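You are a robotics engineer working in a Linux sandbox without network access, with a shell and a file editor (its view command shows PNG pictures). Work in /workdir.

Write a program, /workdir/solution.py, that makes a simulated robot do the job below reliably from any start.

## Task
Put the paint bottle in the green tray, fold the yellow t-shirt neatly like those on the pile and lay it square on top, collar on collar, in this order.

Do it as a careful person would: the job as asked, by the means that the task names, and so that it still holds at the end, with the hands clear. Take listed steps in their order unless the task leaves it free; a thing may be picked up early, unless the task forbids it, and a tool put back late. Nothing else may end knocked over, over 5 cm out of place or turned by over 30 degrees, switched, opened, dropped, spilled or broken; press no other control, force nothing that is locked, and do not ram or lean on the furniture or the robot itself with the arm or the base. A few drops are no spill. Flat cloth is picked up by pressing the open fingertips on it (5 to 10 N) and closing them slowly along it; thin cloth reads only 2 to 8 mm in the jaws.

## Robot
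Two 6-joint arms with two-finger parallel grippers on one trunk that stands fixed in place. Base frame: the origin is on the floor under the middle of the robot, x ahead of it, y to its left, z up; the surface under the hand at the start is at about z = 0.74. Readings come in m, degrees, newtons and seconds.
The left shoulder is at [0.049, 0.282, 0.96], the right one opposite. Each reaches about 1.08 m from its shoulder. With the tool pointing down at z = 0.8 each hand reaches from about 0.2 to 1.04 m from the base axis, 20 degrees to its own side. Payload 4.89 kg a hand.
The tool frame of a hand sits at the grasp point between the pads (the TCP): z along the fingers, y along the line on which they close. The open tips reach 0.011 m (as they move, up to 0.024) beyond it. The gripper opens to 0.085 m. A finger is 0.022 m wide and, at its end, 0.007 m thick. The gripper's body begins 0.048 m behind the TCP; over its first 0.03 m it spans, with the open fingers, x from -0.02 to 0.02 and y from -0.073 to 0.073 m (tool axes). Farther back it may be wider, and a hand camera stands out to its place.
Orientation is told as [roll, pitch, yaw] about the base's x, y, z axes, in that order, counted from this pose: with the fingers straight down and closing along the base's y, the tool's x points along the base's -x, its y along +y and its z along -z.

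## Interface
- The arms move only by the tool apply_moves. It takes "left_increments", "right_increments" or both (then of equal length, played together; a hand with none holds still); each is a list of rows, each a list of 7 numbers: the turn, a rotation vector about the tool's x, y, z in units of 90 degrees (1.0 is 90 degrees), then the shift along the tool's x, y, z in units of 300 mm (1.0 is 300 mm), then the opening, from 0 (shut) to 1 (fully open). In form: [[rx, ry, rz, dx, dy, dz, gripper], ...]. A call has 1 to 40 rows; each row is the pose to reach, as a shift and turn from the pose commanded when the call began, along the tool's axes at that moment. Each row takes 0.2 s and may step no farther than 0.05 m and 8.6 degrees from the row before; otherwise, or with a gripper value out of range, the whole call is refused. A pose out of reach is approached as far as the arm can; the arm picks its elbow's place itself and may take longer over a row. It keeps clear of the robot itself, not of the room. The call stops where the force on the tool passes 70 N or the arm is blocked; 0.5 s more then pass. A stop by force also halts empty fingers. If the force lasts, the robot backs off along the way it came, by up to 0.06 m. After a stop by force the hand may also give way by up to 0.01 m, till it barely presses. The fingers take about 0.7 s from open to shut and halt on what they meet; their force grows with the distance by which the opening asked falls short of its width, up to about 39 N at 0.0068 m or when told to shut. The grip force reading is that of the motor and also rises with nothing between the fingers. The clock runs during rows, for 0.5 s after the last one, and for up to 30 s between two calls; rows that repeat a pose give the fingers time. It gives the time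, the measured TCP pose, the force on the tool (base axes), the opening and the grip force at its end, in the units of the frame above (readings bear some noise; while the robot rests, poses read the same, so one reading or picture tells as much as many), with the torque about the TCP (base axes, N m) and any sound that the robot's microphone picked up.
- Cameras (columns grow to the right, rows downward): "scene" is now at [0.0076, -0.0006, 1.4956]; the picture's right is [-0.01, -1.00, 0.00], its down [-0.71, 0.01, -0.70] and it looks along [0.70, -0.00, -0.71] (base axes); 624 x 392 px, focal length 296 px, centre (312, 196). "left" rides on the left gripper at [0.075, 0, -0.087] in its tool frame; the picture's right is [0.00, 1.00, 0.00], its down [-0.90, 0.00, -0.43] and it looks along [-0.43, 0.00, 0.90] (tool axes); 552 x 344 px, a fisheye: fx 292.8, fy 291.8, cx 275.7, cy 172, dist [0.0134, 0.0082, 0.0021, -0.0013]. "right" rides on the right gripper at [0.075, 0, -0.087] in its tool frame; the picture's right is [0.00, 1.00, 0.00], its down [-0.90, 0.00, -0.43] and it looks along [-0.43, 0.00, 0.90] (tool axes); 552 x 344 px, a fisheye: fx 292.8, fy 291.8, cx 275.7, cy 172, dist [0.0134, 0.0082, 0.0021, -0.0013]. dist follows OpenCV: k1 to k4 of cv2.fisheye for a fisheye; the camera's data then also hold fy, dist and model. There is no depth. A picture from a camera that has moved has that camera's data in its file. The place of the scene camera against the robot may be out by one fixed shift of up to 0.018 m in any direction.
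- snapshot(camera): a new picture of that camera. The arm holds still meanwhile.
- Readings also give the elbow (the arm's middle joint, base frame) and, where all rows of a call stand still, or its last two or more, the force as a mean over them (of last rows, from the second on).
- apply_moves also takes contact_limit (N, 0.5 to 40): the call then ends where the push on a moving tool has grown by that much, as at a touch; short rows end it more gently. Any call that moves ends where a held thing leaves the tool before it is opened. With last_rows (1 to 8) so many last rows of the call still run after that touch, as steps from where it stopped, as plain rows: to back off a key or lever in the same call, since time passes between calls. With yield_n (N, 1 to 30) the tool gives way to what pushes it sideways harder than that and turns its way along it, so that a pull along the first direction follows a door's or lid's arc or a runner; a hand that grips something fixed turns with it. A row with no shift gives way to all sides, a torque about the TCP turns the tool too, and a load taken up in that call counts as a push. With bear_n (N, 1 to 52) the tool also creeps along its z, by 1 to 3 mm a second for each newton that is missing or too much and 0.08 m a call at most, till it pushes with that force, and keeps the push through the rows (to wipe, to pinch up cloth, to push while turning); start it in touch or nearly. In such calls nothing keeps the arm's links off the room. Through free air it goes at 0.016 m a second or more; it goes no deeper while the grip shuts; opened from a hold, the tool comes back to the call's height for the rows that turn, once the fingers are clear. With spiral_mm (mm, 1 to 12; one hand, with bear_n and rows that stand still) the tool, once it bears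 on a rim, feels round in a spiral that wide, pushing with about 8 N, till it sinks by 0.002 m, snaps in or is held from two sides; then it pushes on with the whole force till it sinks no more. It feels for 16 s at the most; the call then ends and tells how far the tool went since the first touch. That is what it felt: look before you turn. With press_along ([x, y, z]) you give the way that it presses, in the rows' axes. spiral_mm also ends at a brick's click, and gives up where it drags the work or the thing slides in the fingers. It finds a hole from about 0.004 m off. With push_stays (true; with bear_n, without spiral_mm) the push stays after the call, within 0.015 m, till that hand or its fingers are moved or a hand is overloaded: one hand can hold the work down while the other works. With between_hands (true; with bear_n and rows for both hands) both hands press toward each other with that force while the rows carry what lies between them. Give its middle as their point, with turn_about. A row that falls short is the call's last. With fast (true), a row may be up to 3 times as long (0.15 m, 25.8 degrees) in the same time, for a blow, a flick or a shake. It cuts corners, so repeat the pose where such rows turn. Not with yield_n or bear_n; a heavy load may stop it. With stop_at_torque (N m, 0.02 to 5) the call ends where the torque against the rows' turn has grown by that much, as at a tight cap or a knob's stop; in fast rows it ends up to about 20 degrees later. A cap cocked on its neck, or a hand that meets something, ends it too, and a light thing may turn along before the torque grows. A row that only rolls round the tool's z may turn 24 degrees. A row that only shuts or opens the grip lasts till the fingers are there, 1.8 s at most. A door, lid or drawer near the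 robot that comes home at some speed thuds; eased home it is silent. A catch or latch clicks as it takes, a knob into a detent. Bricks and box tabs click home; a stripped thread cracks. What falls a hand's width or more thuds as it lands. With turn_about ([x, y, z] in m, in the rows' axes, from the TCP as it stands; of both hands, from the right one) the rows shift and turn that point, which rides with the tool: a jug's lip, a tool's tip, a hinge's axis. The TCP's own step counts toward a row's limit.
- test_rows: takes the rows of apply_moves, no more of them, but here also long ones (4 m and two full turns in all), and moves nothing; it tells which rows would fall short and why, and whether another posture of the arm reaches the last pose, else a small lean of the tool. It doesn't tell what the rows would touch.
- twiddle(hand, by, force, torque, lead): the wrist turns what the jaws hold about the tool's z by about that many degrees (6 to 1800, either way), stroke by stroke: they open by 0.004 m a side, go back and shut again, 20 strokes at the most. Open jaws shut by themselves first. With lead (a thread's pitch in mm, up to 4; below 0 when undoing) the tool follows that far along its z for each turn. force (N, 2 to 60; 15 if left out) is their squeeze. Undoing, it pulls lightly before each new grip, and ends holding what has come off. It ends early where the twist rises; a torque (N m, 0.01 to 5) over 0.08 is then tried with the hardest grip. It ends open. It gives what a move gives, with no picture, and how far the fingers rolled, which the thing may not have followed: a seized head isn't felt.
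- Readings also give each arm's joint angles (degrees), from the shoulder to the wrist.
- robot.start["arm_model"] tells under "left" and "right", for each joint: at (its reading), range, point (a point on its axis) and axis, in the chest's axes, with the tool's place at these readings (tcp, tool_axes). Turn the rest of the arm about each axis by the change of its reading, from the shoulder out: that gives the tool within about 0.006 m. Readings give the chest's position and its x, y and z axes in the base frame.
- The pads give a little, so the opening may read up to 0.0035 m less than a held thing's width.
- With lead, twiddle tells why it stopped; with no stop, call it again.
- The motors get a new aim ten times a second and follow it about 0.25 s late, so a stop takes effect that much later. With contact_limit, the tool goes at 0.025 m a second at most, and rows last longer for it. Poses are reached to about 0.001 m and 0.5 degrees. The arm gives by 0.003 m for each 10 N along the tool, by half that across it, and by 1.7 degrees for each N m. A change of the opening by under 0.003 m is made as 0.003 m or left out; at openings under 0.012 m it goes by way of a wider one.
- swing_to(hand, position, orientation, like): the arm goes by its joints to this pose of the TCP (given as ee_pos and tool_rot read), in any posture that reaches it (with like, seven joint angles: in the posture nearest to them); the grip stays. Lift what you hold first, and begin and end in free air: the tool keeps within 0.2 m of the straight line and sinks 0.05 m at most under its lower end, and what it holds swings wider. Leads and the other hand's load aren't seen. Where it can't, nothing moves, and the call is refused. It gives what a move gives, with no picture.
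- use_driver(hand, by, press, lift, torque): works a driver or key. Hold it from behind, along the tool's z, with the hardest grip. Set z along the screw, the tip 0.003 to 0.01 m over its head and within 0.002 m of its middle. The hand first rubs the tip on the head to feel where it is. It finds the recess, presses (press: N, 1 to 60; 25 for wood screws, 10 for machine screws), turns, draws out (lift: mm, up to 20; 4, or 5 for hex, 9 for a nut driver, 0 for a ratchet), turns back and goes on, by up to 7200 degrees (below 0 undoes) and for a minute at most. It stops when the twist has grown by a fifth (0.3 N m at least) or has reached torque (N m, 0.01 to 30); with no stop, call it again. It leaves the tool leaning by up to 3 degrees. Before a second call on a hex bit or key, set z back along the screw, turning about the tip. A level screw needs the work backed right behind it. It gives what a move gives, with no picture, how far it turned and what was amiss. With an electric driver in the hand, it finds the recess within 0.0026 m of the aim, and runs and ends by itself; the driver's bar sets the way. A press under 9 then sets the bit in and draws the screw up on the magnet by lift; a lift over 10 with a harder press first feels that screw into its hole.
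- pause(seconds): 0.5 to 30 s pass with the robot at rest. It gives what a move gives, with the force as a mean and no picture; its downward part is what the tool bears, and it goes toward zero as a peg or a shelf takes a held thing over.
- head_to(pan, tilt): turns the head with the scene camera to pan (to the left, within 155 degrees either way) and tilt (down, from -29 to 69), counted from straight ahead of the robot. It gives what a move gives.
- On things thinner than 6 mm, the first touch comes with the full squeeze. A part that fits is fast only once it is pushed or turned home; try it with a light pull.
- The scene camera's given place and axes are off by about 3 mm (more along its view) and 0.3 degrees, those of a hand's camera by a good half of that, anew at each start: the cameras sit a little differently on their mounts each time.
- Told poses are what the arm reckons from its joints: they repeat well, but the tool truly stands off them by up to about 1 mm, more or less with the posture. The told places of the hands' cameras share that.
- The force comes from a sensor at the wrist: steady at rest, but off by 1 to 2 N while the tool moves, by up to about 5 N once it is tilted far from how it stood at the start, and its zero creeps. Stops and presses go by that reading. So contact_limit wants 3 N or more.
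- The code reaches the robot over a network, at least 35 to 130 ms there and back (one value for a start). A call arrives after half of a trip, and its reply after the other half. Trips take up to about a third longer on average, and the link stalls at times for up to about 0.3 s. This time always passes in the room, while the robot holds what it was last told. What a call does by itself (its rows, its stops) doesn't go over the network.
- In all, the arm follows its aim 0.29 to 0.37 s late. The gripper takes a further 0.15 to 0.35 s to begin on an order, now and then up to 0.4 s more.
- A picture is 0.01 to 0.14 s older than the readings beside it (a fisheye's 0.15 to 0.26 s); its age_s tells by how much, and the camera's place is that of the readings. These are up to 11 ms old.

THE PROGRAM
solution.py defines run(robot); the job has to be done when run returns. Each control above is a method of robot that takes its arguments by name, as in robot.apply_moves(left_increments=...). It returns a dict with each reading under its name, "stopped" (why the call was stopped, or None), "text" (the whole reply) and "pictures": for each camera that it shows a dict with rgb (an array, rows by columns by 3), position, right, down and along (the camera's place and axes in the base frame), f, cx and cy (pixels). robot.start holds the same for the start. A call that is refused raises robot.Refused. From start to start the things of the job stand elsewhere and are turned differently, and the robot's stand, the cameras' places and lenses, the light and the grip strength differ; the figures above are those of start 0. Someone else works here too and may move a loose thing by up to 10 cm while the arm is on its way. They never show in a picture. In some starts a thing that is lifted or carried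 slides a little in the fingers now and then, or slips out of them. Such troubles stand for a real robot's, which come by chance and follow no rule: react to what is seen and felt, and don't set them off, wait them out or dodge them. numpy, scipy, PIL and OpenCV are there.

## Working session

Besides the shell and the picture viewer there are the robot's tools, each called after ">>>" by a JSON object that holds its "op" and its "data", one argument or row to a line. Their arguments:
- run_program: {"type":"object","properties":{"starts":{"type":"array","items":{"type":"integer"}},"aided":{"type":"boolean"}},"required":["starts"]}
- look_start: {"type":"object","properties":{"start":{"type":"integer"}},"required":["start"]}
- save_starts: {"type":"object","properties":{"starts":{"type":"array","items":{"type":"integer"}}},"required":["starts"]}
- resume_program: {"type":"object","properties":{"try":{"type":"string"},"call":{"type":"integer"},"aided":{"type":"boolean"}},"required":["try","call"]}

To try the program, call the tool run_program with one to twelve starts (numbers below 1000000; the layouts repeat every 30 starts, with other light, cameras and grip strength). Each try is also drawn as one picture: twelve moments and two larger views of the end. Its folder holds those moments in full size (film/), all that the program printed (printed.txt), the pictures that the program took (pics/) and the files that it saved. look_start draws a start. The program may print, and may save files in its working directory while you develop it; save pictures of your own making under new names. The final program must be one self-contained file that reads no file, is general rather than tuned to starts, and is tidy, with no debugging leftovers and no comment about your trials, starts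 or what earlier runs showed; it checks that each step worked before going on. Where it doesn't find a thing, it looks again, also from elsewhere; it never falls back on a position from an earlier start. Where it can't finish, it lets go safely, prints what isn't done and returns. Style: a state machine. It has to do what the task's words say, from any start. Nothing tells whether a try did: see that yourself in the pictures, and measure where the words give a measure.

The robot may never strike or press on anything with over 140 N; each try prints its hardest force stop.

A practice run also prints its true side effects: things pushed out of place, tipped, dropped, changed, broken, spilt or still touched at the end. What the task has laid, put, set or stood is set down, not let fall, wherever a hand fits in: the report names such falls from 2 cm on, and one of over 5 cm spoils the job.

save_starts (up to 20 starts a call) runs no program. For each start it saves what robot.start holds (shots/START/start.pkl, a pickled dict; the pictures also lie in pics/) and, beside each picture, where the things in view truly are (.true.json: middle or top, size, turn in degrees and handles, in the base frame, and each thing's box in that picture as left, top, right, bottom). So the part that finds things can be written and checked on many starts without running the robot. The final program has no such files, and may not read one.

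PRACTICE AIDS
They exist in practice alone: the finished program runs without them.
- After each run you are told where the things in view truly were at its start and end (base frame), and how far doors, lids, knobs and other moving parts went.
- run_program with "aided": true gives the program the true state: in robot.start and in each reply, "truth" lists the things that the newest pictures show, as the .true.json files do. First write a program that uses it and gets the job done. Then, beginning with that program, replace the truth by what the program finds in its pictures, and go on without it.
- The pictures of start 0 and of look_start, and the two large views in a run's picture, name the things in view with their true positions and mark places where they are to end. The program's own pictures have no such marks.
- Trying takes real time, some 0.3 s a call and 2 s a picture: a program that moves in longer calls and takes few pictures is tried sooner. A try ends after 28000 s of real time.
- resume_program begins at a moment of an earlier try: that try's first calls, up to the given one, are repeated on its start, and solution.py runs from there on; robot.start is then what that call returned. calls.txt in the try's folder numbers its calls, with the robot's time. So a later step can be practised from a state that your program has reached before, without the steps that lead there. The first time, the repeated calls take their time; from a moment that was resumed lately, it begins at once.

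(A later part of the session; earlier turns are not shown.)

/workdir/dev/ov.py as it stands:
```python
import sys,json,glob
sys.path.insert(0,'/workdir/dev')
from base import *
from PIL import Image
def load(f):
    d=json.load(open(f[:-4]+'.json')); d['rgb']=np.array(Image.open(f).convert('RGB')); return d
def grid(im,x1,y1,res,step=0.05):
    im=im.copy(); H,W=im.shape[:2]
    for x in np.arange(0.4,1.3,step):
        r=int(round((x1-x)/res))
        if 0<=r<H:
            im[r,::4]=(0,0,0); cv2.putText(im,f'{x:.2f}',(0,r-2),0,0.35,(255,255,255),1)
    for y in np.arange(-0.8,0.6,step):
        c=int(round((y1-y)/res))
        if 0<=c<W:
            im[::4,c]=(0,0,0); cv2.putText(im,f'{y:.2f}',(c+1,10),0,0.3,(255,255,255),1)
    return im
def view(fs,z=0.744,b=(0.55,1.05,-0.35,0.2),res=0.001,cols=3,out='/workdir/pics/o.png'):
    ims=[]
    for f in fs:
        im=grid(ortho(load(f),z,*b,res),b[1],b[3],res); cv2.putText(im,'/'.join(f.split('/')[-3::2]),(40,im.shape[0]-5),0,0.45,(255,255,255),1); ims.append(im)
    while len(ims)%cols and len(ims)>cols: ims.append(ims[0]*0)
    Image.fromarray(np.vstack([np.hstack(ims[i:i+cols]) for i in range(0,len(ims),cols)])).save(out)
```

```bash
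cd /workdir && ls && ls src dev runs | head -150
```

```text
dev
pics
runs
shots
solution.py
src
start0
summ.py
dev:
base.py
ends.py
fake.py
lay.py
lib.py
multi.py
ops.py
ov.py
p1.py
p10.py
p11.py
p12.py
p13.py
p2.py
p3.py
p4.py
p5.py
p6.py
p7.py
p8.py
p9.py
sheet.py
top.py
tsee.py
var.txt

runs:
003_start0
004_start0
005_start0
005_start30
006_start0
006_start30
006_start64
007_start0
007_start30
007_start60
007_start90
008_start0
008_start138
008_start30
008_start60
008_start90
009_start0
009_start34
009_start60
010_start124
010_start154
010_start184
010_start214
010_start94
011_start364
011_start394
011_start424
011_start454
011_start484
011_start514
012_start424
013_start424
014_start424
015_start544
015_start574
015_start604
015_start634
015_start664
015_start694
016_start424
017_start724
017_start754
017_start784
017_start814
017_start844
017_start874
018_start1084
018_start1114
018_start1144
018_start1174
018_start1204
018_start1234
018_start1264
018_start1294
018_start1324
018_start1354
018_start1384
018_start1414
019_start1444
019_start1474
019_start1504
019_start1534
019_start1564
019_start1594
019_start1624
019_start1654
019_start1684
019_start1714
019_start1744
019_start1774

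src:
a_base.py
b_see.py
```

```bash
cd /workdir && cat src/a_base.py
```

```text
"""Put the paint bottle in the green tray, fold the yellow t-shirt and lay it on the pile.

The shirt stays face up throughout. Both hands fold its sides under, then its lower half. The
right hand slides the packet behind the pile's collar end and draws it up onto the pile by its
fold. Each state of the job begins with a look at what the state before it has left.
"""
from collections import Counter
from typing import NamedTuple

import cv2
import numpy as np
from scipy.spatial.transform import Rotation

UP = np.array([0.0, 0.0, 1.0])
TABLE = 0.74

HANDS = ("left", "right")
SIDE = {"left": 1, "right": -1}
ARM_BASE = {hand: np.array([0.06, 0.42 * SIDE[hand], 0.96]) for hand in HANDS}
ARM_SPAN = 0.808
WRIST_RANGE = 168
TOOL_DOWN = np.diag([-1.0, 1.0, -1.0])
CAMERA_IN_TOOL = np.array([0.075, 0.0, -0.087])
OPEN = 0.085
TRAVEL_HEIGHT = TABLE + 0.19


class Setback(Exception):
    """A step went wrong in a way that a new look and another try may mend."""


class Impasse(Exception):
    """The job cannot go on."""


# ------------------------------------------------------------------------------------- geometry

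def heading(degrees):
    return np.array([np.cos(np.radians(degrees)), np.sin(np.radians(degrees)), 0.0])


def bearing(vector):
    return np.degrees(np.arctan2(vector[1], vector[0]))


def wrap(degrees):
    return (degrees + 180) % 360 - 180


def distance(a, b):
    return np.hypot(a[0] - b[0], a[1] - b[1])


class Place(NamedTuple):
    """A frame on the table: u runs along its yaw, v to the left of that."""
    x: float
    y: float
    yaw: float = 0.0

    def at(self, u=0.0, v=0.0, height=0.0):
        origin = np.array([self.x, self.y, TABLE + height])
        return origin + u * heading(self.yaw) + v * heading(self.yaw + 90)

    def moved(self, u=0.0, v=0.0):
        return Place(*self.at(u, v)[:2], self.yaw)

    def local(self, point):
        offset = np.array([point[0] - self.x, point[1] - self.y, 0.0])
        return offset @ heading(self.yaw), offset @ heading(self.yaw + 90)


class Pose(NamedTuple):
    """A hand's pose. The yaw is not wrapped, so it also tells which way the wrist is wound.

    The lean is a level vector: the fingers are tipped toward it by its length in degrees.
    """
    tcp: np.ndarray
    yaw: float
    lean: np.ndarray
    gap: float

    @property
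    def axes(self):
        tip_over = Rotation.from_rotvec(np.radians(np.cross(self.lean, UP)))
        return (tip_over * Rotation.from_euler("z", self.yaw, degrees=True)).as_matrix() @ TOOL_DOWN

    @property
    def tip(self):
        return self.tcp + finger_length(self.gap) * self.axes[:, 2]

    def shifted(self, offset):
        return self._replace(tcp=self.tcp + offset)

    def withdrawn(self, length):
        return self.shifted(-length * self.axes[:, 2])

    def opened(self, gap):
        return self._replace(gap=gap)

    def toward(self, other, share):
        return Pose(*(a + share * (b - a) for a, b in zip(self, other)))


def finger_length(gap):
    """How far the finger ends reach beyond the TCP."""
    return 0.024 - 2.65 * max(0.0, gap - 0.015) ** 2


def tips_at(point, yaw, lean, gap=0.0):
    """The pose that has the finger ends' middle over a point and their lowest edge at its height."""
    pose = Pose(point, yaw, lean, gap).withdrawn(finger_length(gap))
    slope = np.abs(pose.axes[2])
    return pose.shifted((0.011 * slope[0] + 0.007 * slope[1]) * UP)


def azimuth(hand, point):
    return bearing(point - ARM_BASE[hand])


def outward(hand, point, lean, aside=15):
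    """Yaw and lean with the fingers tipped away from the shoulder and the camera on top."""
    direction = azimuth(hand, point) + SIDE[hand] * aside
    return direction - SIDE[hand] * 180, lean * heading(direction)


def reaches(hand, pose):
    """Whether the upper arm and forearm span the way to the first wrist joint."""
    fingers = pose.axes[:, 2]
    wrist = pose.tcp - 0.242 * fingers - ARM_BASE[hand]
    swing = np.degrees(np.arcsin(min(1.0, 0.134 / np.hypot(*wrist[:2]))))
    across = heading(bearing(wrist) + SIDE[hand] * swing + 90)
    link = np.cross(fingers, across)
    joint = wrist - 0.1 * link / np.linalg.norm(link) + SIDE[hand] * 0.134 * across
    return np.linalg.norm(joint) <= ARM_SPAN


def first_in_reach(hand, paths):
    """The first of some lists of poses that the hand reaches throughout, or None."""
    return next((path for path in paths if all(reaches(hand, pose) for pose in path)), None)


# ----------------------------------------------------------------------------------------- arms

class Arms:
    """Plays paths of absolute poses through the robot's relative rows."""

    def __init__(self, robot):
        self.robot = robot
        self.reading = robot.start
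        self.pose = {}
        for hand in HANDS:
            self.pose[hand] = Pose(UP, 0.0, 0 * UP, min(OPEN, self.gap(hand)))
            self.measure(hand)

    def gap(self, hand):
        return self.reading[hand + "_finger_gap"]

    def measure(self, hand):
        """Take the measured pose for the commanded one."""
        turn = Rotation.from_euler("xyz", self.reading[hand + "_tool_rot"], degrees=True)
        fingers = turn.apply(-UP)
        lean = np.degrees(np.arccos(min(1.0, -fingers[2]))) * heading(bearing(fingers))
        level = Rotation.from_rotvec(np.radians(np.cross(UP, lean))) * turn
        old = self.pose[hand]
        yaw = old.yaw + wrap(bearing(level.apply(heading(0))) - old.yaw)
        self.pose[hand] = Pose(np.array(self.reading[hand + "_ee_pos"]), yaw, lean, old.gap)

    def row(self, hand, pose):
        start = self.pose[hand]
        turn = Rotation.from_matrix(start.axes.T @ pose.axes).as_rotvec() / (np.pi / 2)
        shift = start.axes.T @ (pose.tcp - start.tcp) / 0.3
        return [float(x) for x in (*turn, *shift, np.clip(pose.gap / OPEN, 0, 1))]

    def move(self, *legs, step=0.045, turn=8.0, **options):
        """Go through legs, each {hand: pose}. Returns why the move was stopped, or None."""
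        now = {hand: self.pose[hand] for hand in HANDS if any(hand in leg for leg in legs)}
        path = []
        for leg in legs:
            goal = {**now, **leg}
            rows = max(max(np.linalg.norm(goal[h].tcp - now[h].tcp) / step,
                           (abs(goal[h].yaw - now[h].yaw) + np.linalg.norm(goal[h].lean - now[h].lean)) / turn)
                       for h in now)
            rows = max(1, int(np.ceil(rows)))
            path += [{h: now[h].toward(goal[h], (k + 1) / rows) for h in now} for k in range(rows)]
            now = goal
        for first in range(0, len(path), 40):
            part = path[first:first + 40]
            increments = {h + "_increments": [self.row(h, poses[h]) for poses in part] for h in now}
            self.reading = self.robot.apply_moves(**increments, **options)
            self.pose.update(part[-1])
            if self.reading["stopped"] or "bear_n" in options:
                for hand in now:
                    self.measure(hand)
            if self.reading["stopped"]:
                return self.reading["stopped"]
        return None

    def go(self, *legs, **options):
        """A move that is meant to run to its end."""
        stopped = self.move(*legs, **options)
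        if stopped:
            raise Setback(stopped)

    def raised(self, hand):
        pose = self.pose[hand]
        return pose.shifted(max(0.0, TRAVEL_HEIGHT - pose.tcp[2]) * UP)

    def parked(self, hand):
        spot = np.array([0.55, 0.5 * SIDE[hand], TABLE + 0.26])
        yaw = np.clip(self.pose[hand].yaw, -130, 130)
        return Pose(spot, yaw, 0 * UP, self.pose[hand].gap)

    def travel(self, hand, pose):
        """Bring one empty hand to a pose in free air, over the things, with the other out of its way."""
        other = HANDS[hand == "left"]
        legs = [{h: self.raised(h) for h in HANDS}]
        if distance(self.pose[other].tcp, self.parked(other).tcp) > 0.02:
            legs.append({other: self.parked(other)})
        legs.append({hand: pose.shifted(max(0.0, TRAVEL_HEIGHT - pose.tcp[2]) * UP)})
        self.go(*legs, *[{hand: pose}] * 2)

    def picture(self, camera):
        self.robot.pause(seconds=0.5)
        self.reading = self.robot.snapshot(camera=camera)
        if camera in HANDS:
            self.measure(camera)
        return self.reading["pictures"][camera]

    def look_down(self, hand, spot, height):
        """A picture from as nearly above a spot as the hand can bring its camera."""
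        spot = Place(spot[0], spot[1]).at()
        for short in np.arange(0.0, 0.8, 0.01):
            camera = spot + height * UP - short * heading(azimuth(hand, spot))
            pose = Pose(camera, *outward(hand, spot, 15 + np.degrees(np.arctan2(short, height))), OPEN)
            pose = pose.shifted(-pose.axes @ CAMERA_IN_TOOL)
            if reaches(hand, pose):
                self.travel(hand, pose)
                return self.picture(hand)
        raise Impasse("a thing is too far away to look at")

    def press(self, poses, force):
        """Come down on cloth at poses that just touch it, and bear on it."""
        self.go(*[{h: pose.shifted(rise * UP) for h, pose in poses.items()} for rise in (0.05, 0.015, 0.0)])
        self.go(*[poses] * 3, bear_n=force)

    def pinch(self, poses, drift=0 * UP):
        """Press the open fingertips on cloth and close them along it, their middle going by drift."""
        self.press(poses, PINCH_FORCE)
        for _ in range(2):
            start = {h: self.pose[h].opened(min(poses[h].gap, self.gap(h))) for h in poses}
            rows = int(max(pose.gap for pose in start.values()) / 0.006) + 1
            legs = [{h: closing(pose, min(1.0, k / rows), drift).shifted(0.0002 * k * pose.axes[:, 1])
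                     for h, pose in start.items()} for k in range(1, rows + 3)]
            if not self.move(*legs, bear_n=PINCH_FORCE):
                break
            drift = 0 * UP
        if not all(self.holds_cloth(hand) for hand in poses):
            raise Setback("the fingers did not catch the cloth")

    def holds_cloth(self, hand):
        return 0.0015 < self.gap(hand) < 0.02

    def release(self, hands, back, gap=0.04):
        """Open the fingers while they draw back out of the fold that they have laid, then rise."""
        start = {hand: self.pose[hand] for hand in hands}
        stages = [(1 / 3, 0.001), (2 / 3, 0.002), (1, 0.003), (1, 0.005), (1, 0.008), (1, 0.06)]
        self.go(*[{h: pose.shifted(share * back + rise * UP).opened(share * gap) for h, pose in start.items()}
                  for share, rise in stages], step=0.025)


PINCH_FORCE = 6


def closing(pose, share, drift):
    """The pose with the fingers shut by a share and their ends kept at the same depth."""
    gap = pose.gap * (1 - share)
    return pose.opened(gap).withdrawn(finger_length(gap) - finger_length(pose.gap)).shifted(share * drift)
```

```bash
cd /workdir && cat src/b_see.py && cat dev/tsee.py
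```

```text
# ------------------------------------------------------------------------------------ perception

def mirrored(half):
    return np.array(half + [(u, -v) for u, v in reversed(half)])


# Outlines as (u, v). The shirt's and the strip's start at the hem, the others at their middle.
COLLAR = [(0.345, 0.055), (0.356, 0.047), (0.343, 0.025)]
SHIRT = mirrored([(0.0, 0.135), (0.204, 0.135), (0.190, 0.172), (0.266, 0.215), (0.336, 0.08)] + COLLAR)
STRIP = mirrored([(0.0, 0.078), (0.337, 0.073)] + COLLAR)
PACKET = mirrored([(-0.086, 0.068), (-0.074, 0.079), (0.064, 0.081), (0.078, 0.066)])
TRAY = mirrored([(-0.075, 0.055), (0.075, 0.055)])
PILE_HEIGHT = 0.04
PACKET_HEIGHT = 0.015

# The bottle's parts from the foot up: heights and radii at both ends, and whether the part is red.
BOTTLE_RADIUS = 0.019
BOTTLE_PARTS = [((0.0, 0.019), (0.019, 0.019), True), ((0.019, 0.06), (0.019, 0.019), False),
                ((0.06, 0.071), (0.019, 0.019), True), ((0.071, 0.08), (0.019, 0.014), True),
                ((0.08, 0.1), (0.015, 0.015), False)]


def project(picture, points):
    offset = points - np.array(picture["position"])
    x, y, z = (offset @ np.array(picture[axis]) for axis in ("right", "down", "along"))
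    if picture.get("model") == "fisheye":
        radius = np.hypot(x, y) + 1e-9
        angle = np.arctan2(radius, z)
        scale = angle * np.polyval([*picture["dist"][::-1], 1.0], angle ** 2) / radius
    else:
        scale = 1 / np.maximum(z, 1e-3)
    column = picture["cx"] + picture["f"] * x * scale
    row = picture["cy"] + picture.get("fy", picture["f"]) * y * scale
    return (column - 0.5).astype(np.float32), (row - 0.5).astype(np.float32)


class TopView:
    """A picture redrawn on a square of a level plane, with rows along u and columns along v."""

    def __init__(self, picture, place, half, height, pixel=0.002):
        self.place, self.pixel, self.middle = place, pixel, int(round(half / pixel))
        steps = (np.arange(2 * self.middle + 1) - self.middle) * pixel
        self.u, self.v = np.meshgrid(steps, steps, indexing="ij")
        points = place.at(self.u[..., None], self.v[..., None], height)
        smooth = cv2.GaussianBlur(np.asarray(picture["rgb"], np.float32), (0, 0), 0.7)
        red, green, blue = cv2.split(cv2.remap(smooth, *project(picture, points), cv2.INTER_LINEAR))
        self.redness, self.blueness = red - green, blue - red
        self.red = (red > 1.25 * green + 10) & (red > 1.25 * blue + 10) & (green - blue < 0.4 * (red - green))
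        self.green = (green > red + 25) & (green > blue + 15)
        self.table = (blue > red + 12) & (blue > 60) & ~self.green
        light = np.median(blue[self.table]) if self.table.any() else 150
        self.cloth = (red > blue - 4) & (red > 0.9 * green) & (green > 0.78 * red) & (red > 0.7 * light)

    def spot(self, row, column):
        return self.place.moved((row - self.middle) * self.pixel, (column - self.middle) * self.pixel)

    def fill(self, points, half):
        """A mask of the given half width in pixels with a polygon of (u, v) about its middle."""
        corners = np.round((points[:, ::-1] / self.pixel + half) * 16).astype(np.int32)
        return cv2.fillPoly(np.zeros((2 * half + 1,) * 2, np.uint8), [corners], 1, shift=4)

    def peak(self, evidence, template, allowed=True):
        response = cv2.filter2D(evidence, -1, template, borderType=cv2.BORDER_CONSTANT) * allowed
        row, column = np.unravel_index(np.argmax(response), response.shape)
        return float(response[row, column]), self.spot(row, column)

    def match(self, inside, outline, yaws, slack, allowed=True):
        """Fit an outline to the border between a mask and the table. Gives (score up to 1, place)."""
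        evidence = inside.astype(np.float32) - self.table
        half = int((np.linalg.norm(outline, axis=1).max() + 3 * slack) / self.pixel)

        def attempt(yaw):
            turn = Rotation.from_euler("z", yaw - self.place.yaw, degrees=True).as_matrix()[:2, :2]
            mask = self.fill(outline @ turn.T, half)
            depth = (cv2.distanceTransform(mask, cv2.DIST_L2, 5)
                     - cv2.distanceTransform(1 - mask, cv2.DIST_L2, 5)) * self.pixel / slack
            template = depth * np.exp(-depth ** 2 / 2)
            score, spot = self.peak(evidence, template / np.abs(template).sum(), allowed)
            return score, spot._replace(yaw=wrap(yaw))

        coarse = max(attempt(yaw) for yaw in yaws)[1].yaw
        near = [attempt(coarse + turn) for turn in range(-5, 6)]
        curve = np.polyfit(range(-5, 6), [score for score, _ in near], 2)
        return attempt(coarse + np.clip(-curve[1] / (2 * curve[0]), -5, 5)) if curve[0] < 0 else max(near)


def below_camera(picture):
    return Place(*picture["position"][:2])


def find_shirt(picture, outline=SHIRT):
    """The place of the hem's middle, with the yaw toward the collar."""
    view = TopView(picture, below_camera(picture), 0.6, 0.004, 0.003)
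    middle = outline[:, 0].max() / 2
    rough = view.match(view.cloth, outline - (middle, 0), range(0, 360, 6), 0.012)[1]
    view = TopView(picture, rough, 0.28, 0.004)
    score, shirt = view.match(view.cloth, outline - (middle, 0), [rough.yaw], 0.008)
    return shirt.moved(-middle) if score > 0.6 else None


def find_strip(picture, expected):
    """The shirt with its sides folded under, placed like the flat one."""
    middle = STRIP[:, 0].max() / 2
    view = TopView(picture, expected.moved(middle), 0.3, 0.01)
    score, strip = view.match(view.cloth, STRIP - (middle, 0), expected.yaw + np.arange(-15, 16, 5), 0.011)
    return strip.moved(-middle) if score > 0.55 else None


def find_print(picture, near, height):
    """The middle between the red and the blue hand, with the yaw toward the collar."""
    view = TopView(picture, near, 0.07, height)
    on_cloth = cv2.morphologyEx(view.cloth.astype(np.uint8), cv2.MORPH_CLOSE, np.ones((21, 21))) > 0
    palm = cv2.getStructuringElement(cv2.MORPH_ELLIPSE, (11, 11)).astype(np.float32)
    central = on_cloth & (np.hypot(view.u, view.v) < 0.062)
    (red_score, red), (blue_score, blue) = (view.peak(tint, palm / palm.sum(), central)
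                                            for tint in (view.redness, view.blueness))
    if min(red_score, blue_score) < 15 or not 0.035 < distance(red, blue) < 0.065:
        return None
    return Place(*(red.at() + blue.at())[:2] / 2, wrap(bearing(red.at() - blue.at()) - 90))


def find_folded(picture, height, near=None, within=0.6, not_at=None):
    """The middle of a folded shirt whose top is at a height, with the yaw toward the collar."""
    view = TopView(picture, near or below_camera(picture), within + 0.14, height, 0.003)
    allowed = np.hypot(view.u, view.v) < within
    if not_at:
        u, v = view.place.local(not_at)
        allowed &= np.hypot(view.u - u, view.v - v) > 0.13
    rough = view.match(view.cloth, PACKET, range(0, 180, 6), 0.012, allowed)[1]
    mark = find_print(picture, rough, height)
    if mark is None:
        return None
    view = TopView(picture, rough._replace(yaw=mark.yaw), 0.14, height, 0.001)
    score, folded = view.match(view.cloth, PACKET, mark.yaw + np.arange(-12, 13, 4), 0.011)
    return folded if score > 0.55 else None


def find_tray(picture, least=0.6):
    """The tray's middle, with the yaw along its long side."""
    view = TopView(picture, below_camera(picture), 0.7, 0.014, 0.003)
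    score, tray = view.match(view.green, TRAY, range(0, 180, 8), 0.008)
    return tray if score > least else None


class Bottle(NamedTuple):
    """The bottle's middle; if it lies, the yaw points to its cap."""
    place: Place
    upright: bool


def bottle_parts(picture, bottle, height):
    """The outlines of the bottle's parts as seen on a level plane, farthest first."""
    camera = np.array(picture["position"])
    along, across = (UP, heading(bottle.place.yaw)) if bottle.upright else (heading(bottle.place.yaw), UP)
    foot = bottle.place.at() if bottle.upright else bottle.place.at(-0.05, 0, BOTTLE_RADIUS)
    angles = np.linspace(0, 2 * np.pi, 20, endpoint=False)[:, None]
    ring = np.cos(angles) * across + np.sin(angles) * np.cross(along, across)
    parts = []
    for ends, radii, red in BOTTLE_PARTS:
        rays = np.vstack([foot + end * along + radius * ring for end, radius in zip(ends, radii)]) - camera
        flat = camera + rays * (TABLE + height - camera[2]) / rays[:, 2:] - bottle.place.at()
        hull = cv2.convexHull(flat[:, :2].astype(np.float32))[:, 0]
        parts.append((np.linalg.norm(rays.mean(axis=0)), hull, red))
    return [part[1:] for part in sorted(parts, key=lambda part: -part[0])]


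def match_bottle(picture, guess, within):
    """Shift a guess to where the bottle's red and white parts fit best. Gives (score up to 1, bottle)."""
    height = 0.06 if guess.upright else BOTTLE_RADIUS
    view = TopView(picture, guess.place._replace(yaw=0.0), within + 0.08, height, 0.0015)
    parts = bottle_parts(picture, guess, height)
    half = int((max(np.abs(hull).max() for hull, _ in parts) + 0.01) / view.pixel)
    red, whole = np.zeros((2, 2 * half + 1, 2 * half + 1), np.uint8)
    for hull, is_red in parts:
        mask = view.fill(hull, half)
        red[mask > 0] = is_red
        whole |= mask
    template = (2.0 * red - cv2.dilate(whole, np.ones((11, 11)))) / max(1, red.sum())
    score, spot = view.peak(view.red.astype(np.float32), template, np.hypot(view.u, view.v) < within)
    return score, guess._replace(place=spot._replace(yaw=guess.place.yaw))


def find_bottle(picture, near=None, within=0.6):
    view = TopView(picture, near or below_camera(picture), within, 0.04)
    merged = cv2.dilate(view.red.astype(np.uint8), np.ones((7, 7)))
    _, _, stats, middles = cv2.connectedComponentsWithStats(merged)
    fits = [(0.0, None)]
    for area, (column, row) in zip(stats[1:, cv2.CC_STAT_AREA], middles[1:]):
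        if 100 < area < 2000:
            spot = view.spot(row, column)
            guesses = [Bottle(spot, True)] + [Bottle(spot._replace(yaw=yaw), False) for yaw in range(0, 360, 10)]
            for upright in (True, False):
                rough = max(match_bottle(picture, guess, 0.06) for guess in guesses if guess.upright == upright)
                fits.append(match_bottle(picture, rough[1], 0.01))
    score, bottle = max(fits, key=lambda fit: fit[0])
    return bottle if score > 0.55 else None


import sys,time,pickle,json
sys.path.insert(0,'/workdir/dev')
from lay import layout
from ov import load
exec(open('/workdir/src/a_base.py').read()+open('/workdir/src/b_see.py').read())
log=[]
_m=TopView.match
def m(s,*a,**k): r=_m(s,*a,**k); log.append(round(r[0],2)); return r
TopView.match=m
_b=match_bottle
def match_bottle(p,g,w):
    r=_b(p,g,w)
    if w==0.01: log.append(('U' if g.upright else 'L')+'%.2f'%r[0])
    return r
def err(p,t,yaw=None,mod=360):
    if p is None: return 'None'
    return '%+.0f %+.0f'%((p.x-t[0])*1e3,(p.y-t[1])*1e3)+('' if yaw is None else ' %+.1f'%((p.yaw-yaw+mod/2)%mod-mod/2))
if __name__=='__main__':
  for n in map(int,sys.argv[1:]):
    L=layout(n)
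    for cam in ('left','right'):
        p=load(f'/workdir/shots/{n}/pics/000_{cam}.png'); t0=time.time(); out=[]
        def rep(k,e): out.append(f'{k} {e} {log[-6:] if k=="B" else log[-1]}'); log.clear()
        s=L['shirt']; rep('S',err(find_shirt(p),(s['own_corners'][0][0],s['centre'][1]),0))
        if cam=='left' and L['tray']: rep('T',err(find_tray(p),L['tray'][0]['centre'],L['tray'][0]['yaw']+90,180))
        if cam=='right':
            if L['pile']: rep('P',err(find_folded(p,.032),L['pile'][0]['centre'],L['pile'][0]['yaw']+90))
            if L['bottle']: b=find_bottle(p); rep('B',err(b and b.place,L['bottle'][0]['centre'])+(' lying' if b and not b.upright else ''))
        print(n,cam[0],' | '.join(out).replace("'",''),'%.1fs'%(time.time()-t0))
```

```bash
cd /workdir && cat dev/base.py dev/ops.py
```

```text
import numpy as np, cv2, time
from scipy.spatial.transform import Rotation as Rot, Slerp

DOWN = np.diag([-1.0, 1.0, -1.0])
HANDS = ("left", "right")
def rpy(r=0, p=0, y=0):
    return Rot.from_euler("xyz", [r, p, y], degrees=True).as_matrix() @ DOWN
def to_rpy(R):
    return Rot.from_matrix(R @ DOWN).as_euler("xyz", degrees=True)
def V(*a): return np.array(a, float)

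class Arms:
    def __init__(s, robot):
        s.robot = robot
        s.last = robot.start
        s.p, s.R, s.g = {}, {}, {}
        for h in HANDS:
            s.sync(h)
            gap = s.last[h + "_finger_gap"]
            s.g[h] = 0.0 if gap < 0.012 else min(1.0, gap / 0.085)
    def sync(s, h):
        s.p[h] = np.array(s.last[h + "_ee_pos"], float)
        s.R[h] = rpy(*s.last[h + "_tool_rot"])
    def rows(s, h, poses):
        out = []
        for p, R, g in poses:
            out.append([*(Rot.from_matrix(s.R[h].T @ R).as_rotvec() / (np.pi / 2)), *(s.R[h].T @ (p - s.p[h]) / 0.3), float(np.clip(g, 0, 1))])
        return [[float(x) for x in r] for r in out]
    def play(s, paths, **kw):
        n = max(len(v) for v in paths.values())
        paths = {h: list(v) + [v[-1]] * (n - len(v)) for h, v in paths.items()}
        for i in range(0, n, 40):
            part = {h: v[i:i + 40] for h, v in paths.items()}
            s.last = s.robot.apply_moves(**{h + "_increments": s.rows(h, v) for h, v in part.items()}, **kw)
            for h, v in part.items():
                s.p[h], s.R[h], s.g[h] = v[-1]
                if s.last["stopped"] or "bear_n" in kw or (i + 40 >= n and np.linalg.norm(s.p[h] - s.last[h + "_ee_pos"]) > 0.006):
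                    s.sync(h)
            if s.last["stopped"]:
                break
        return s.last
    def plan(s, legs, step=0.04, turn=8.0):
        """legs: list of {hand: (p, R, g)}; None keeps."""
        hands = sorted({h for l in legs for h in l})
        cur = {h: (s.p[h], s.R[h], s.g[h]) for h in hands}
        paths = {h: [] for h in hands}
        for leg in legs:
            to = {h: tuple(c if v is None else v for v, c in zip(leg.get(h, (None,) * 3), cur[h])) for h in hands}
            n = 1
            for h in hands:
                n = max(n, int(np.ceil(np.linalg.norm(to[h][0] - cur[h][0]) / step)),
                        int(np.ceil(np.degrees(Rot.from_matrix(cur[h][1].T @ to[h][1]).magnitude()) / turn)))
            for h in hands:
                rv = Rot.from_matrix(cur[h][1].T @ to[h][1]).as_rotvec()
                for k in range(1, n + 1):
                    f = k / n
                    paths[h].append((cur[h][0] + f * (np.asarray(to[h][0], float) - cur[h][0]), cur[h][1] @ Rot.from_rotvec(f * rv).as_matrix(), cur[h][2] + f * (to[h][2] - cur[h][2])))
            cur = {h: (np.asarray(to[h][0], float), to[h][1], to[h][2]) for h in hands}
        return paths
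    def go(s, *legs, step=0.04, turn=8.0, **kw):
        return s.play(s.plan(legs, step, turn), **kw)
    def show(s, tag=""):
        r = s.last
        print(tag, "t", r["t"], r["stopped"], "|", " | ".join(f"{h[0]} {r[h+'_ee_pos']} {r[h+'_tool_rot']} F{r[h+'_force']} gap {r[h+'_finger_gap']} f{r[h+'_finger_force']}" for h in HANDS))

def shirt_truth(r):
    for t in r.get("truth", []) if isinstance(r.get("truth", []), list) else r["truth"]["things"]:
        if t["name"] == "yellow t-shirt": return t
def snap(a, cam="scene", tag=""):
    r = a.robot.snapshot(camera=cam)
    t = shirt_truth(r)
    if t and tag: print("  truth", tag, t["centre"], t.get("own_corners"), "neck", t.get("neck"), "top", t["top_z"], t.get("lies_open"))
    return r["pictures"].get(cam)
def pinch(a, hands, force=7, n=10):
    a.play({h: [(a.p[h], a.R[h], a.g[h])] * 5 for h in hands}, bear_n=force); a.show("pressed")
    a.play({h: [(a.p[h], a.R[h], a.g[h] * max(0, 1 - (k + 1) / n)) for k in range(n + 3)] for h in hands}, bear_n=force); a.show("pinched")

UP = V(0, 0, 1)
def unit(v):
    v = np.asarray(v, float); return v / np.linalg.norm(v)
def heading(deg): return V(np.cos(np.radians(deg)), np.sin(np.radians(deg)), 0)
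def pose(yaw, lean=0.0, toward=0.0):
    return Rot.from_rotvec(np.radians(lean) * np.cross(heading(toward), UP)).as_matrix() @ rpy(0, 0, yaw)
def project(pic, P):
    d = np.asarray(P, float) - np.array(pic["position"])
    x, y, z = d @ np.array(pic["right"]), d @ np.array(pic["down"]), d @ np.array(pic["along"])
    if pic.get("model") == "fisheye":
        r = np.hypot(x, y) + 1e-12; t = np.arctan2(r, z); k = pic["dist"]
        td = t * (1 + k[0] * t**2 + k[1] * t**4 + k[2] * t**6 + k[3] * t**8)
        return np.stack([pic["cx"] + pic["f"] * td * x / r, pic["cy"] + pic["fy"] * td * y / r], -1)
    return np.stack([pic["cx"] + pic["f"] * x / z, pic["cy"] + pic["f"] * y / z], -1)
def ortho(pic, z, x0, x1, y0, y1, res=0.001):
    X, Y = np.meshgrid(np.arange(x1, x0, -res), np.arange(y1, y0, -res), indexing="ij")
    uv = project(pic, np.stack([X, Y, np.full_like(X, z)], -1)).astype(np.float32)
    return cv2.remap(np.ascontiguousarray(pic["rgb"]), uv[..., 0] - 0.5, uv[..., 1] - 0.5, cv2.INTER_LINEAR)
BASE = {"left": V(0.06, 0.42, 0.96), "right": V(0.06, -0.42, 0.96)}
SIDE = {"left": 1, "right": -1}
def arm_points(h, p, R):
    z = R[:, 2]; W = p - 0.242 * z; d = W - BASE[h]
    az = np.arctan2(d[1], d[0]) + SIDE[h] * np.arcsin(min(1, 0.134 / np.hypot(d[0], d[1])))
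    e = V(np.cos(az), np.sin(az), 0); n = np.cross(UP, e)
    a = unit(np.cross(z, n))
    W2 = W - 0.1 * a; W1 = W2 + SIDE[h] * 0.134 * n
    return W, W2, W1
def stretch(h, p, R):
    return np.linalg.norm(arm_points(h, p, R)[2] - BASE[h])
def capsules(h, p, R):
    z = R[:, 2]; W, W2, W1 = arm_points(h, p, R)
    n = unit(W1 - W2); d = W1 - BASE[h]; D = min(np.linalg.norm(d), 0.8169); e = unit(d); up = unit(UP - e * e[2])
    along = (0.425**2 - 0.392**2 + D * D) / (2 * D)
    E = BASE[h] + along * e + np.sqrt(max(0, 0.425**2 - along**2)) * up
    cam = p + R @ V(0.075, 0, -0.087); y = R[:, 1]
    return [(p + 0.015 * z, p - 0.04 * z, 0.025), (p - 0.065 * z - 0.035 * y, p - 0.065 * z + 0.035 * y, 0.025), (p - 0.1 * z, W - 0.02 * z, 0.042), (W, W2 + 0.2 * (W2 - W), 0.042),
            (W2, W1 + 0.02 * n, 0.042), (W1, E, 0.045), (E - 0.13 * n, BASE[h] - 0.13 * n, 0.06), (cam, cam - 0.01 * z, 0.025)]
def clearance(pl, Rl, pr, Rr):
    f = np.linspace(0, 1, 12)[:, None]
    pts = [(np.vstack([a + f * (b - a) for a, b, r in c]), np.repeat([r for a, b, r in c], len(f))) for c in (capsules("left", pl, Rl), capsules("right", pr, Rr))]
    return (np.linalg.norm(pts[0][0][:, None] - pts[1][0][None], axis=-1) - pts[0][1][:, None] - pts[1][1][None]).min()
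import os
TZ = 0.74
TIP = 0.024
def at(tip, R, gap=0.0):
    """TCP for the finger ends' middle over xy with their lowest edge at z."""
    p = np.asarray(tip, float) - TIP * R[:, 2]
    p[2] += 0.011 * abs(R[2, 0]) + (0.007 + gap / 2) * abs(R[2, 1])
    return p
def things(r, name):
    tr = r["truth"] if isinstance(r["truth"], list) else r["truth"]["things"]
    return [t for t in tr if t["name"] == name]
def azim(h, p):
    d = np.asarray(p)[:2] - BASE[h][:2]; return np.degrees(np.arctan2(d[1], d[0]))
def bottle(a):
    b = V(*things(a.robot.start, "paint bottle")[0]["centre"]); t = V(*things(a.robot.start, "green tray")[0]["centre"])
    b[2] = 0.805; t[2] = 0.811
    h = "right"; lean = 25
    R1 = pose(azim(h, b), lean, azim(h, b)); R2 = pose(azim(h, t), lean, azim(h, t))
    a.go({h: (b - 0.12 * R1[:, 2], R1, 1), "left": (V(0.55, 0.45, 1.0), rpy(), 0.6)}, {h: (b, None, None)}, {h: (None, None, 0)}, {h: (None, None, 0)})
    a.go({h: (b + 0.04 * UP, None, None)}, {h: (t + 0.035 * UP, R2, None)}, {h: (t + 0.01 * UP, R2, None)}, {h: (t - 0.002 * UP, R2, None)}, {h: (None, None, 0.8)}, {h: (None, None, 0.8)}, {h: (t - 0.1 * R2[:, 2], None, None)}); a.show("bottle")
def grab(a, spec, w=0.042, force=6, via=()):
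    """spec: hand -> (edge point, inward dir, bite, R). The inner finger stays put."""
    c = {h: V(E[0], E[1], TZ + 0.003) + n * (b - w / 2) for h, (E, n, b, R) in spec.items()}
    a.go(*via, {h: (at(c[h] + 0.05 * UP, spec[h][3]), spec[h][3], w / 0.085) for h in spec}, {h: (at(c[h] + 0.012 * UP, spec[h][3]), None, None) for h in spec}, {h: (at(c[h], spec[h][3]), None, None) for h in spec})
    a.play({h: [(a.p[h], a.R[h], a.g[h])] * 3 for h in spec}, bear_n=force); a.show("pressed")
    N = 7
    a.play({h: [(a.p[h] + spec[h][1] * (w - 0.004) / 2 * min(1, (k + 1) / N) + spec[h][1] * 0.0002 * k, a.R[h], a.g[h] * max(0, 1 - (k + 1) / N)) for k in range(N + 2)] for h in spec}, bear_n=force); a.show("pinched")
def tip_of(a, h): return a.p[h] + TIP * a.R[h][:, 2]
def let_go(a, back, w=0.035, up=0.06):
    """back: hand -> direction in which the hand shifts while opening."""
    p = dict(a.p)
    a.go(*[{h: (p[h] + back[h] * w / 2 * k / 3 + 0.001 * k * UP, None, w / 0.085 * k / 3) for h in back} for k in (1, 2, 3)],
         {h: (p[h] + back[h] * w / 2 + 0.005 * UP, None, None) for h in back},{h: (p[h] + back[h] * w / 2 + 0.008 * UP, None, None) for h in back}, {h: (p[h] + back[h] * w / 2 + up * UP, None, None) for h in back}, step=0.025)
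def arc(h, P, Q, height, yaw0, yaw1, lean0, lean1, n=10):
    legs = []
    for k in range(1, n + 1):
        f = k / n; c = (1 - np.cos(np.pi * f)) / 2
        t = P + (Q - P) * c + UP * height * np.sin(np.pi * f)
        l = np.asarray(lean0) * (1 - f) + np.asarray(lean1) * f
        R = pose(yaw0 + (yaw1 - yaw0) * f, np.hypot(*l), np.degrees(np.arctan2(l[1], l[0])))
        legs.append({h: (at(t, R), R, None)})
    return legs
PARK = {"left": (V(0.62, 0.36, 0.98), rpy(), 0.5), "right": (V(0.62, -0.45, 0.98), rpy(), 0.5)}
def look(a, tag, x=0.8, y=-0.06):
    a.go({"left": PARK["left"], "right": (V(x, y, 0.96), rpy(0, 5, 0), 1)}, step=0.048)
    return snap(a, "right", tag)
_log = open("log.txt", "w")
def print(*a):
    _log.write(" ".join(str(x) for x in a) + "\n"); _log.flush()
def leaned(yaw, l):
    return pose(yaw, np.hypot(*l), np.degrees(np.arctan2(l[1], l[0])))
def hand(tip, yaw, l):
    R = leaned(yaw, l); return (at(tip, R), R, None)
def lv(lean, toward): return heading(toward)[:2] * lean
def truth(a, cam="right", tag="t"):
    r = a.robot.snapshot(camera=cam); t = shirt_truth(r)
    if t: print("  truth", tag, t["centre"], t.get("own_corners"), "neck", t.get("neck"), "top", t["top_z"], t.get("lies_open"))
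    return t
def ridge(a, spec, w=0.04, force=6, via=()):
    c = {h: V(E[0], E[1], TZ + 0.004) for h, (E, R) in spec.items()}
    a.go(*via, {h: (at(c[h] + 0.05 * UP, spec[h][1]), spec[h][1], w / 0.085) for h in spec}, {h: (at(c[h] + 0.012 * UP, spec[h][1]), None, None) for h in spec}, {h: (at(c[h], spec[h][1]), None, None) for h in spec})
    a.play({h: [(a.p[h], a.R[h], a.g[h])] * 3 for h in spec}, bear_n=force); a.show("pressed")
    N = 7
    a.play({h: [(a.p[h] + V(0.0002 * k, 0, 0), a.R[h], a.g[h] * max(0, 1 - (k + 1) / N)) for k in range(N + 2)] for h in spec}, bear_n=force); a.show("pinched")
def overview(a, x, y, tag):
    a.go({"left": (a.p["left"] + V(-0.05, 0.05, 0.06), None, None), "right": (a.p["right"] + V(-0.02, -0.02, 0.06), None, None)}, {"left": PARK["left"]}, {"right": (V(x, y, 1.0), rpy(0, 8, 0), 1)}, step=0.048)
    return truth(a, "right", tag)
```

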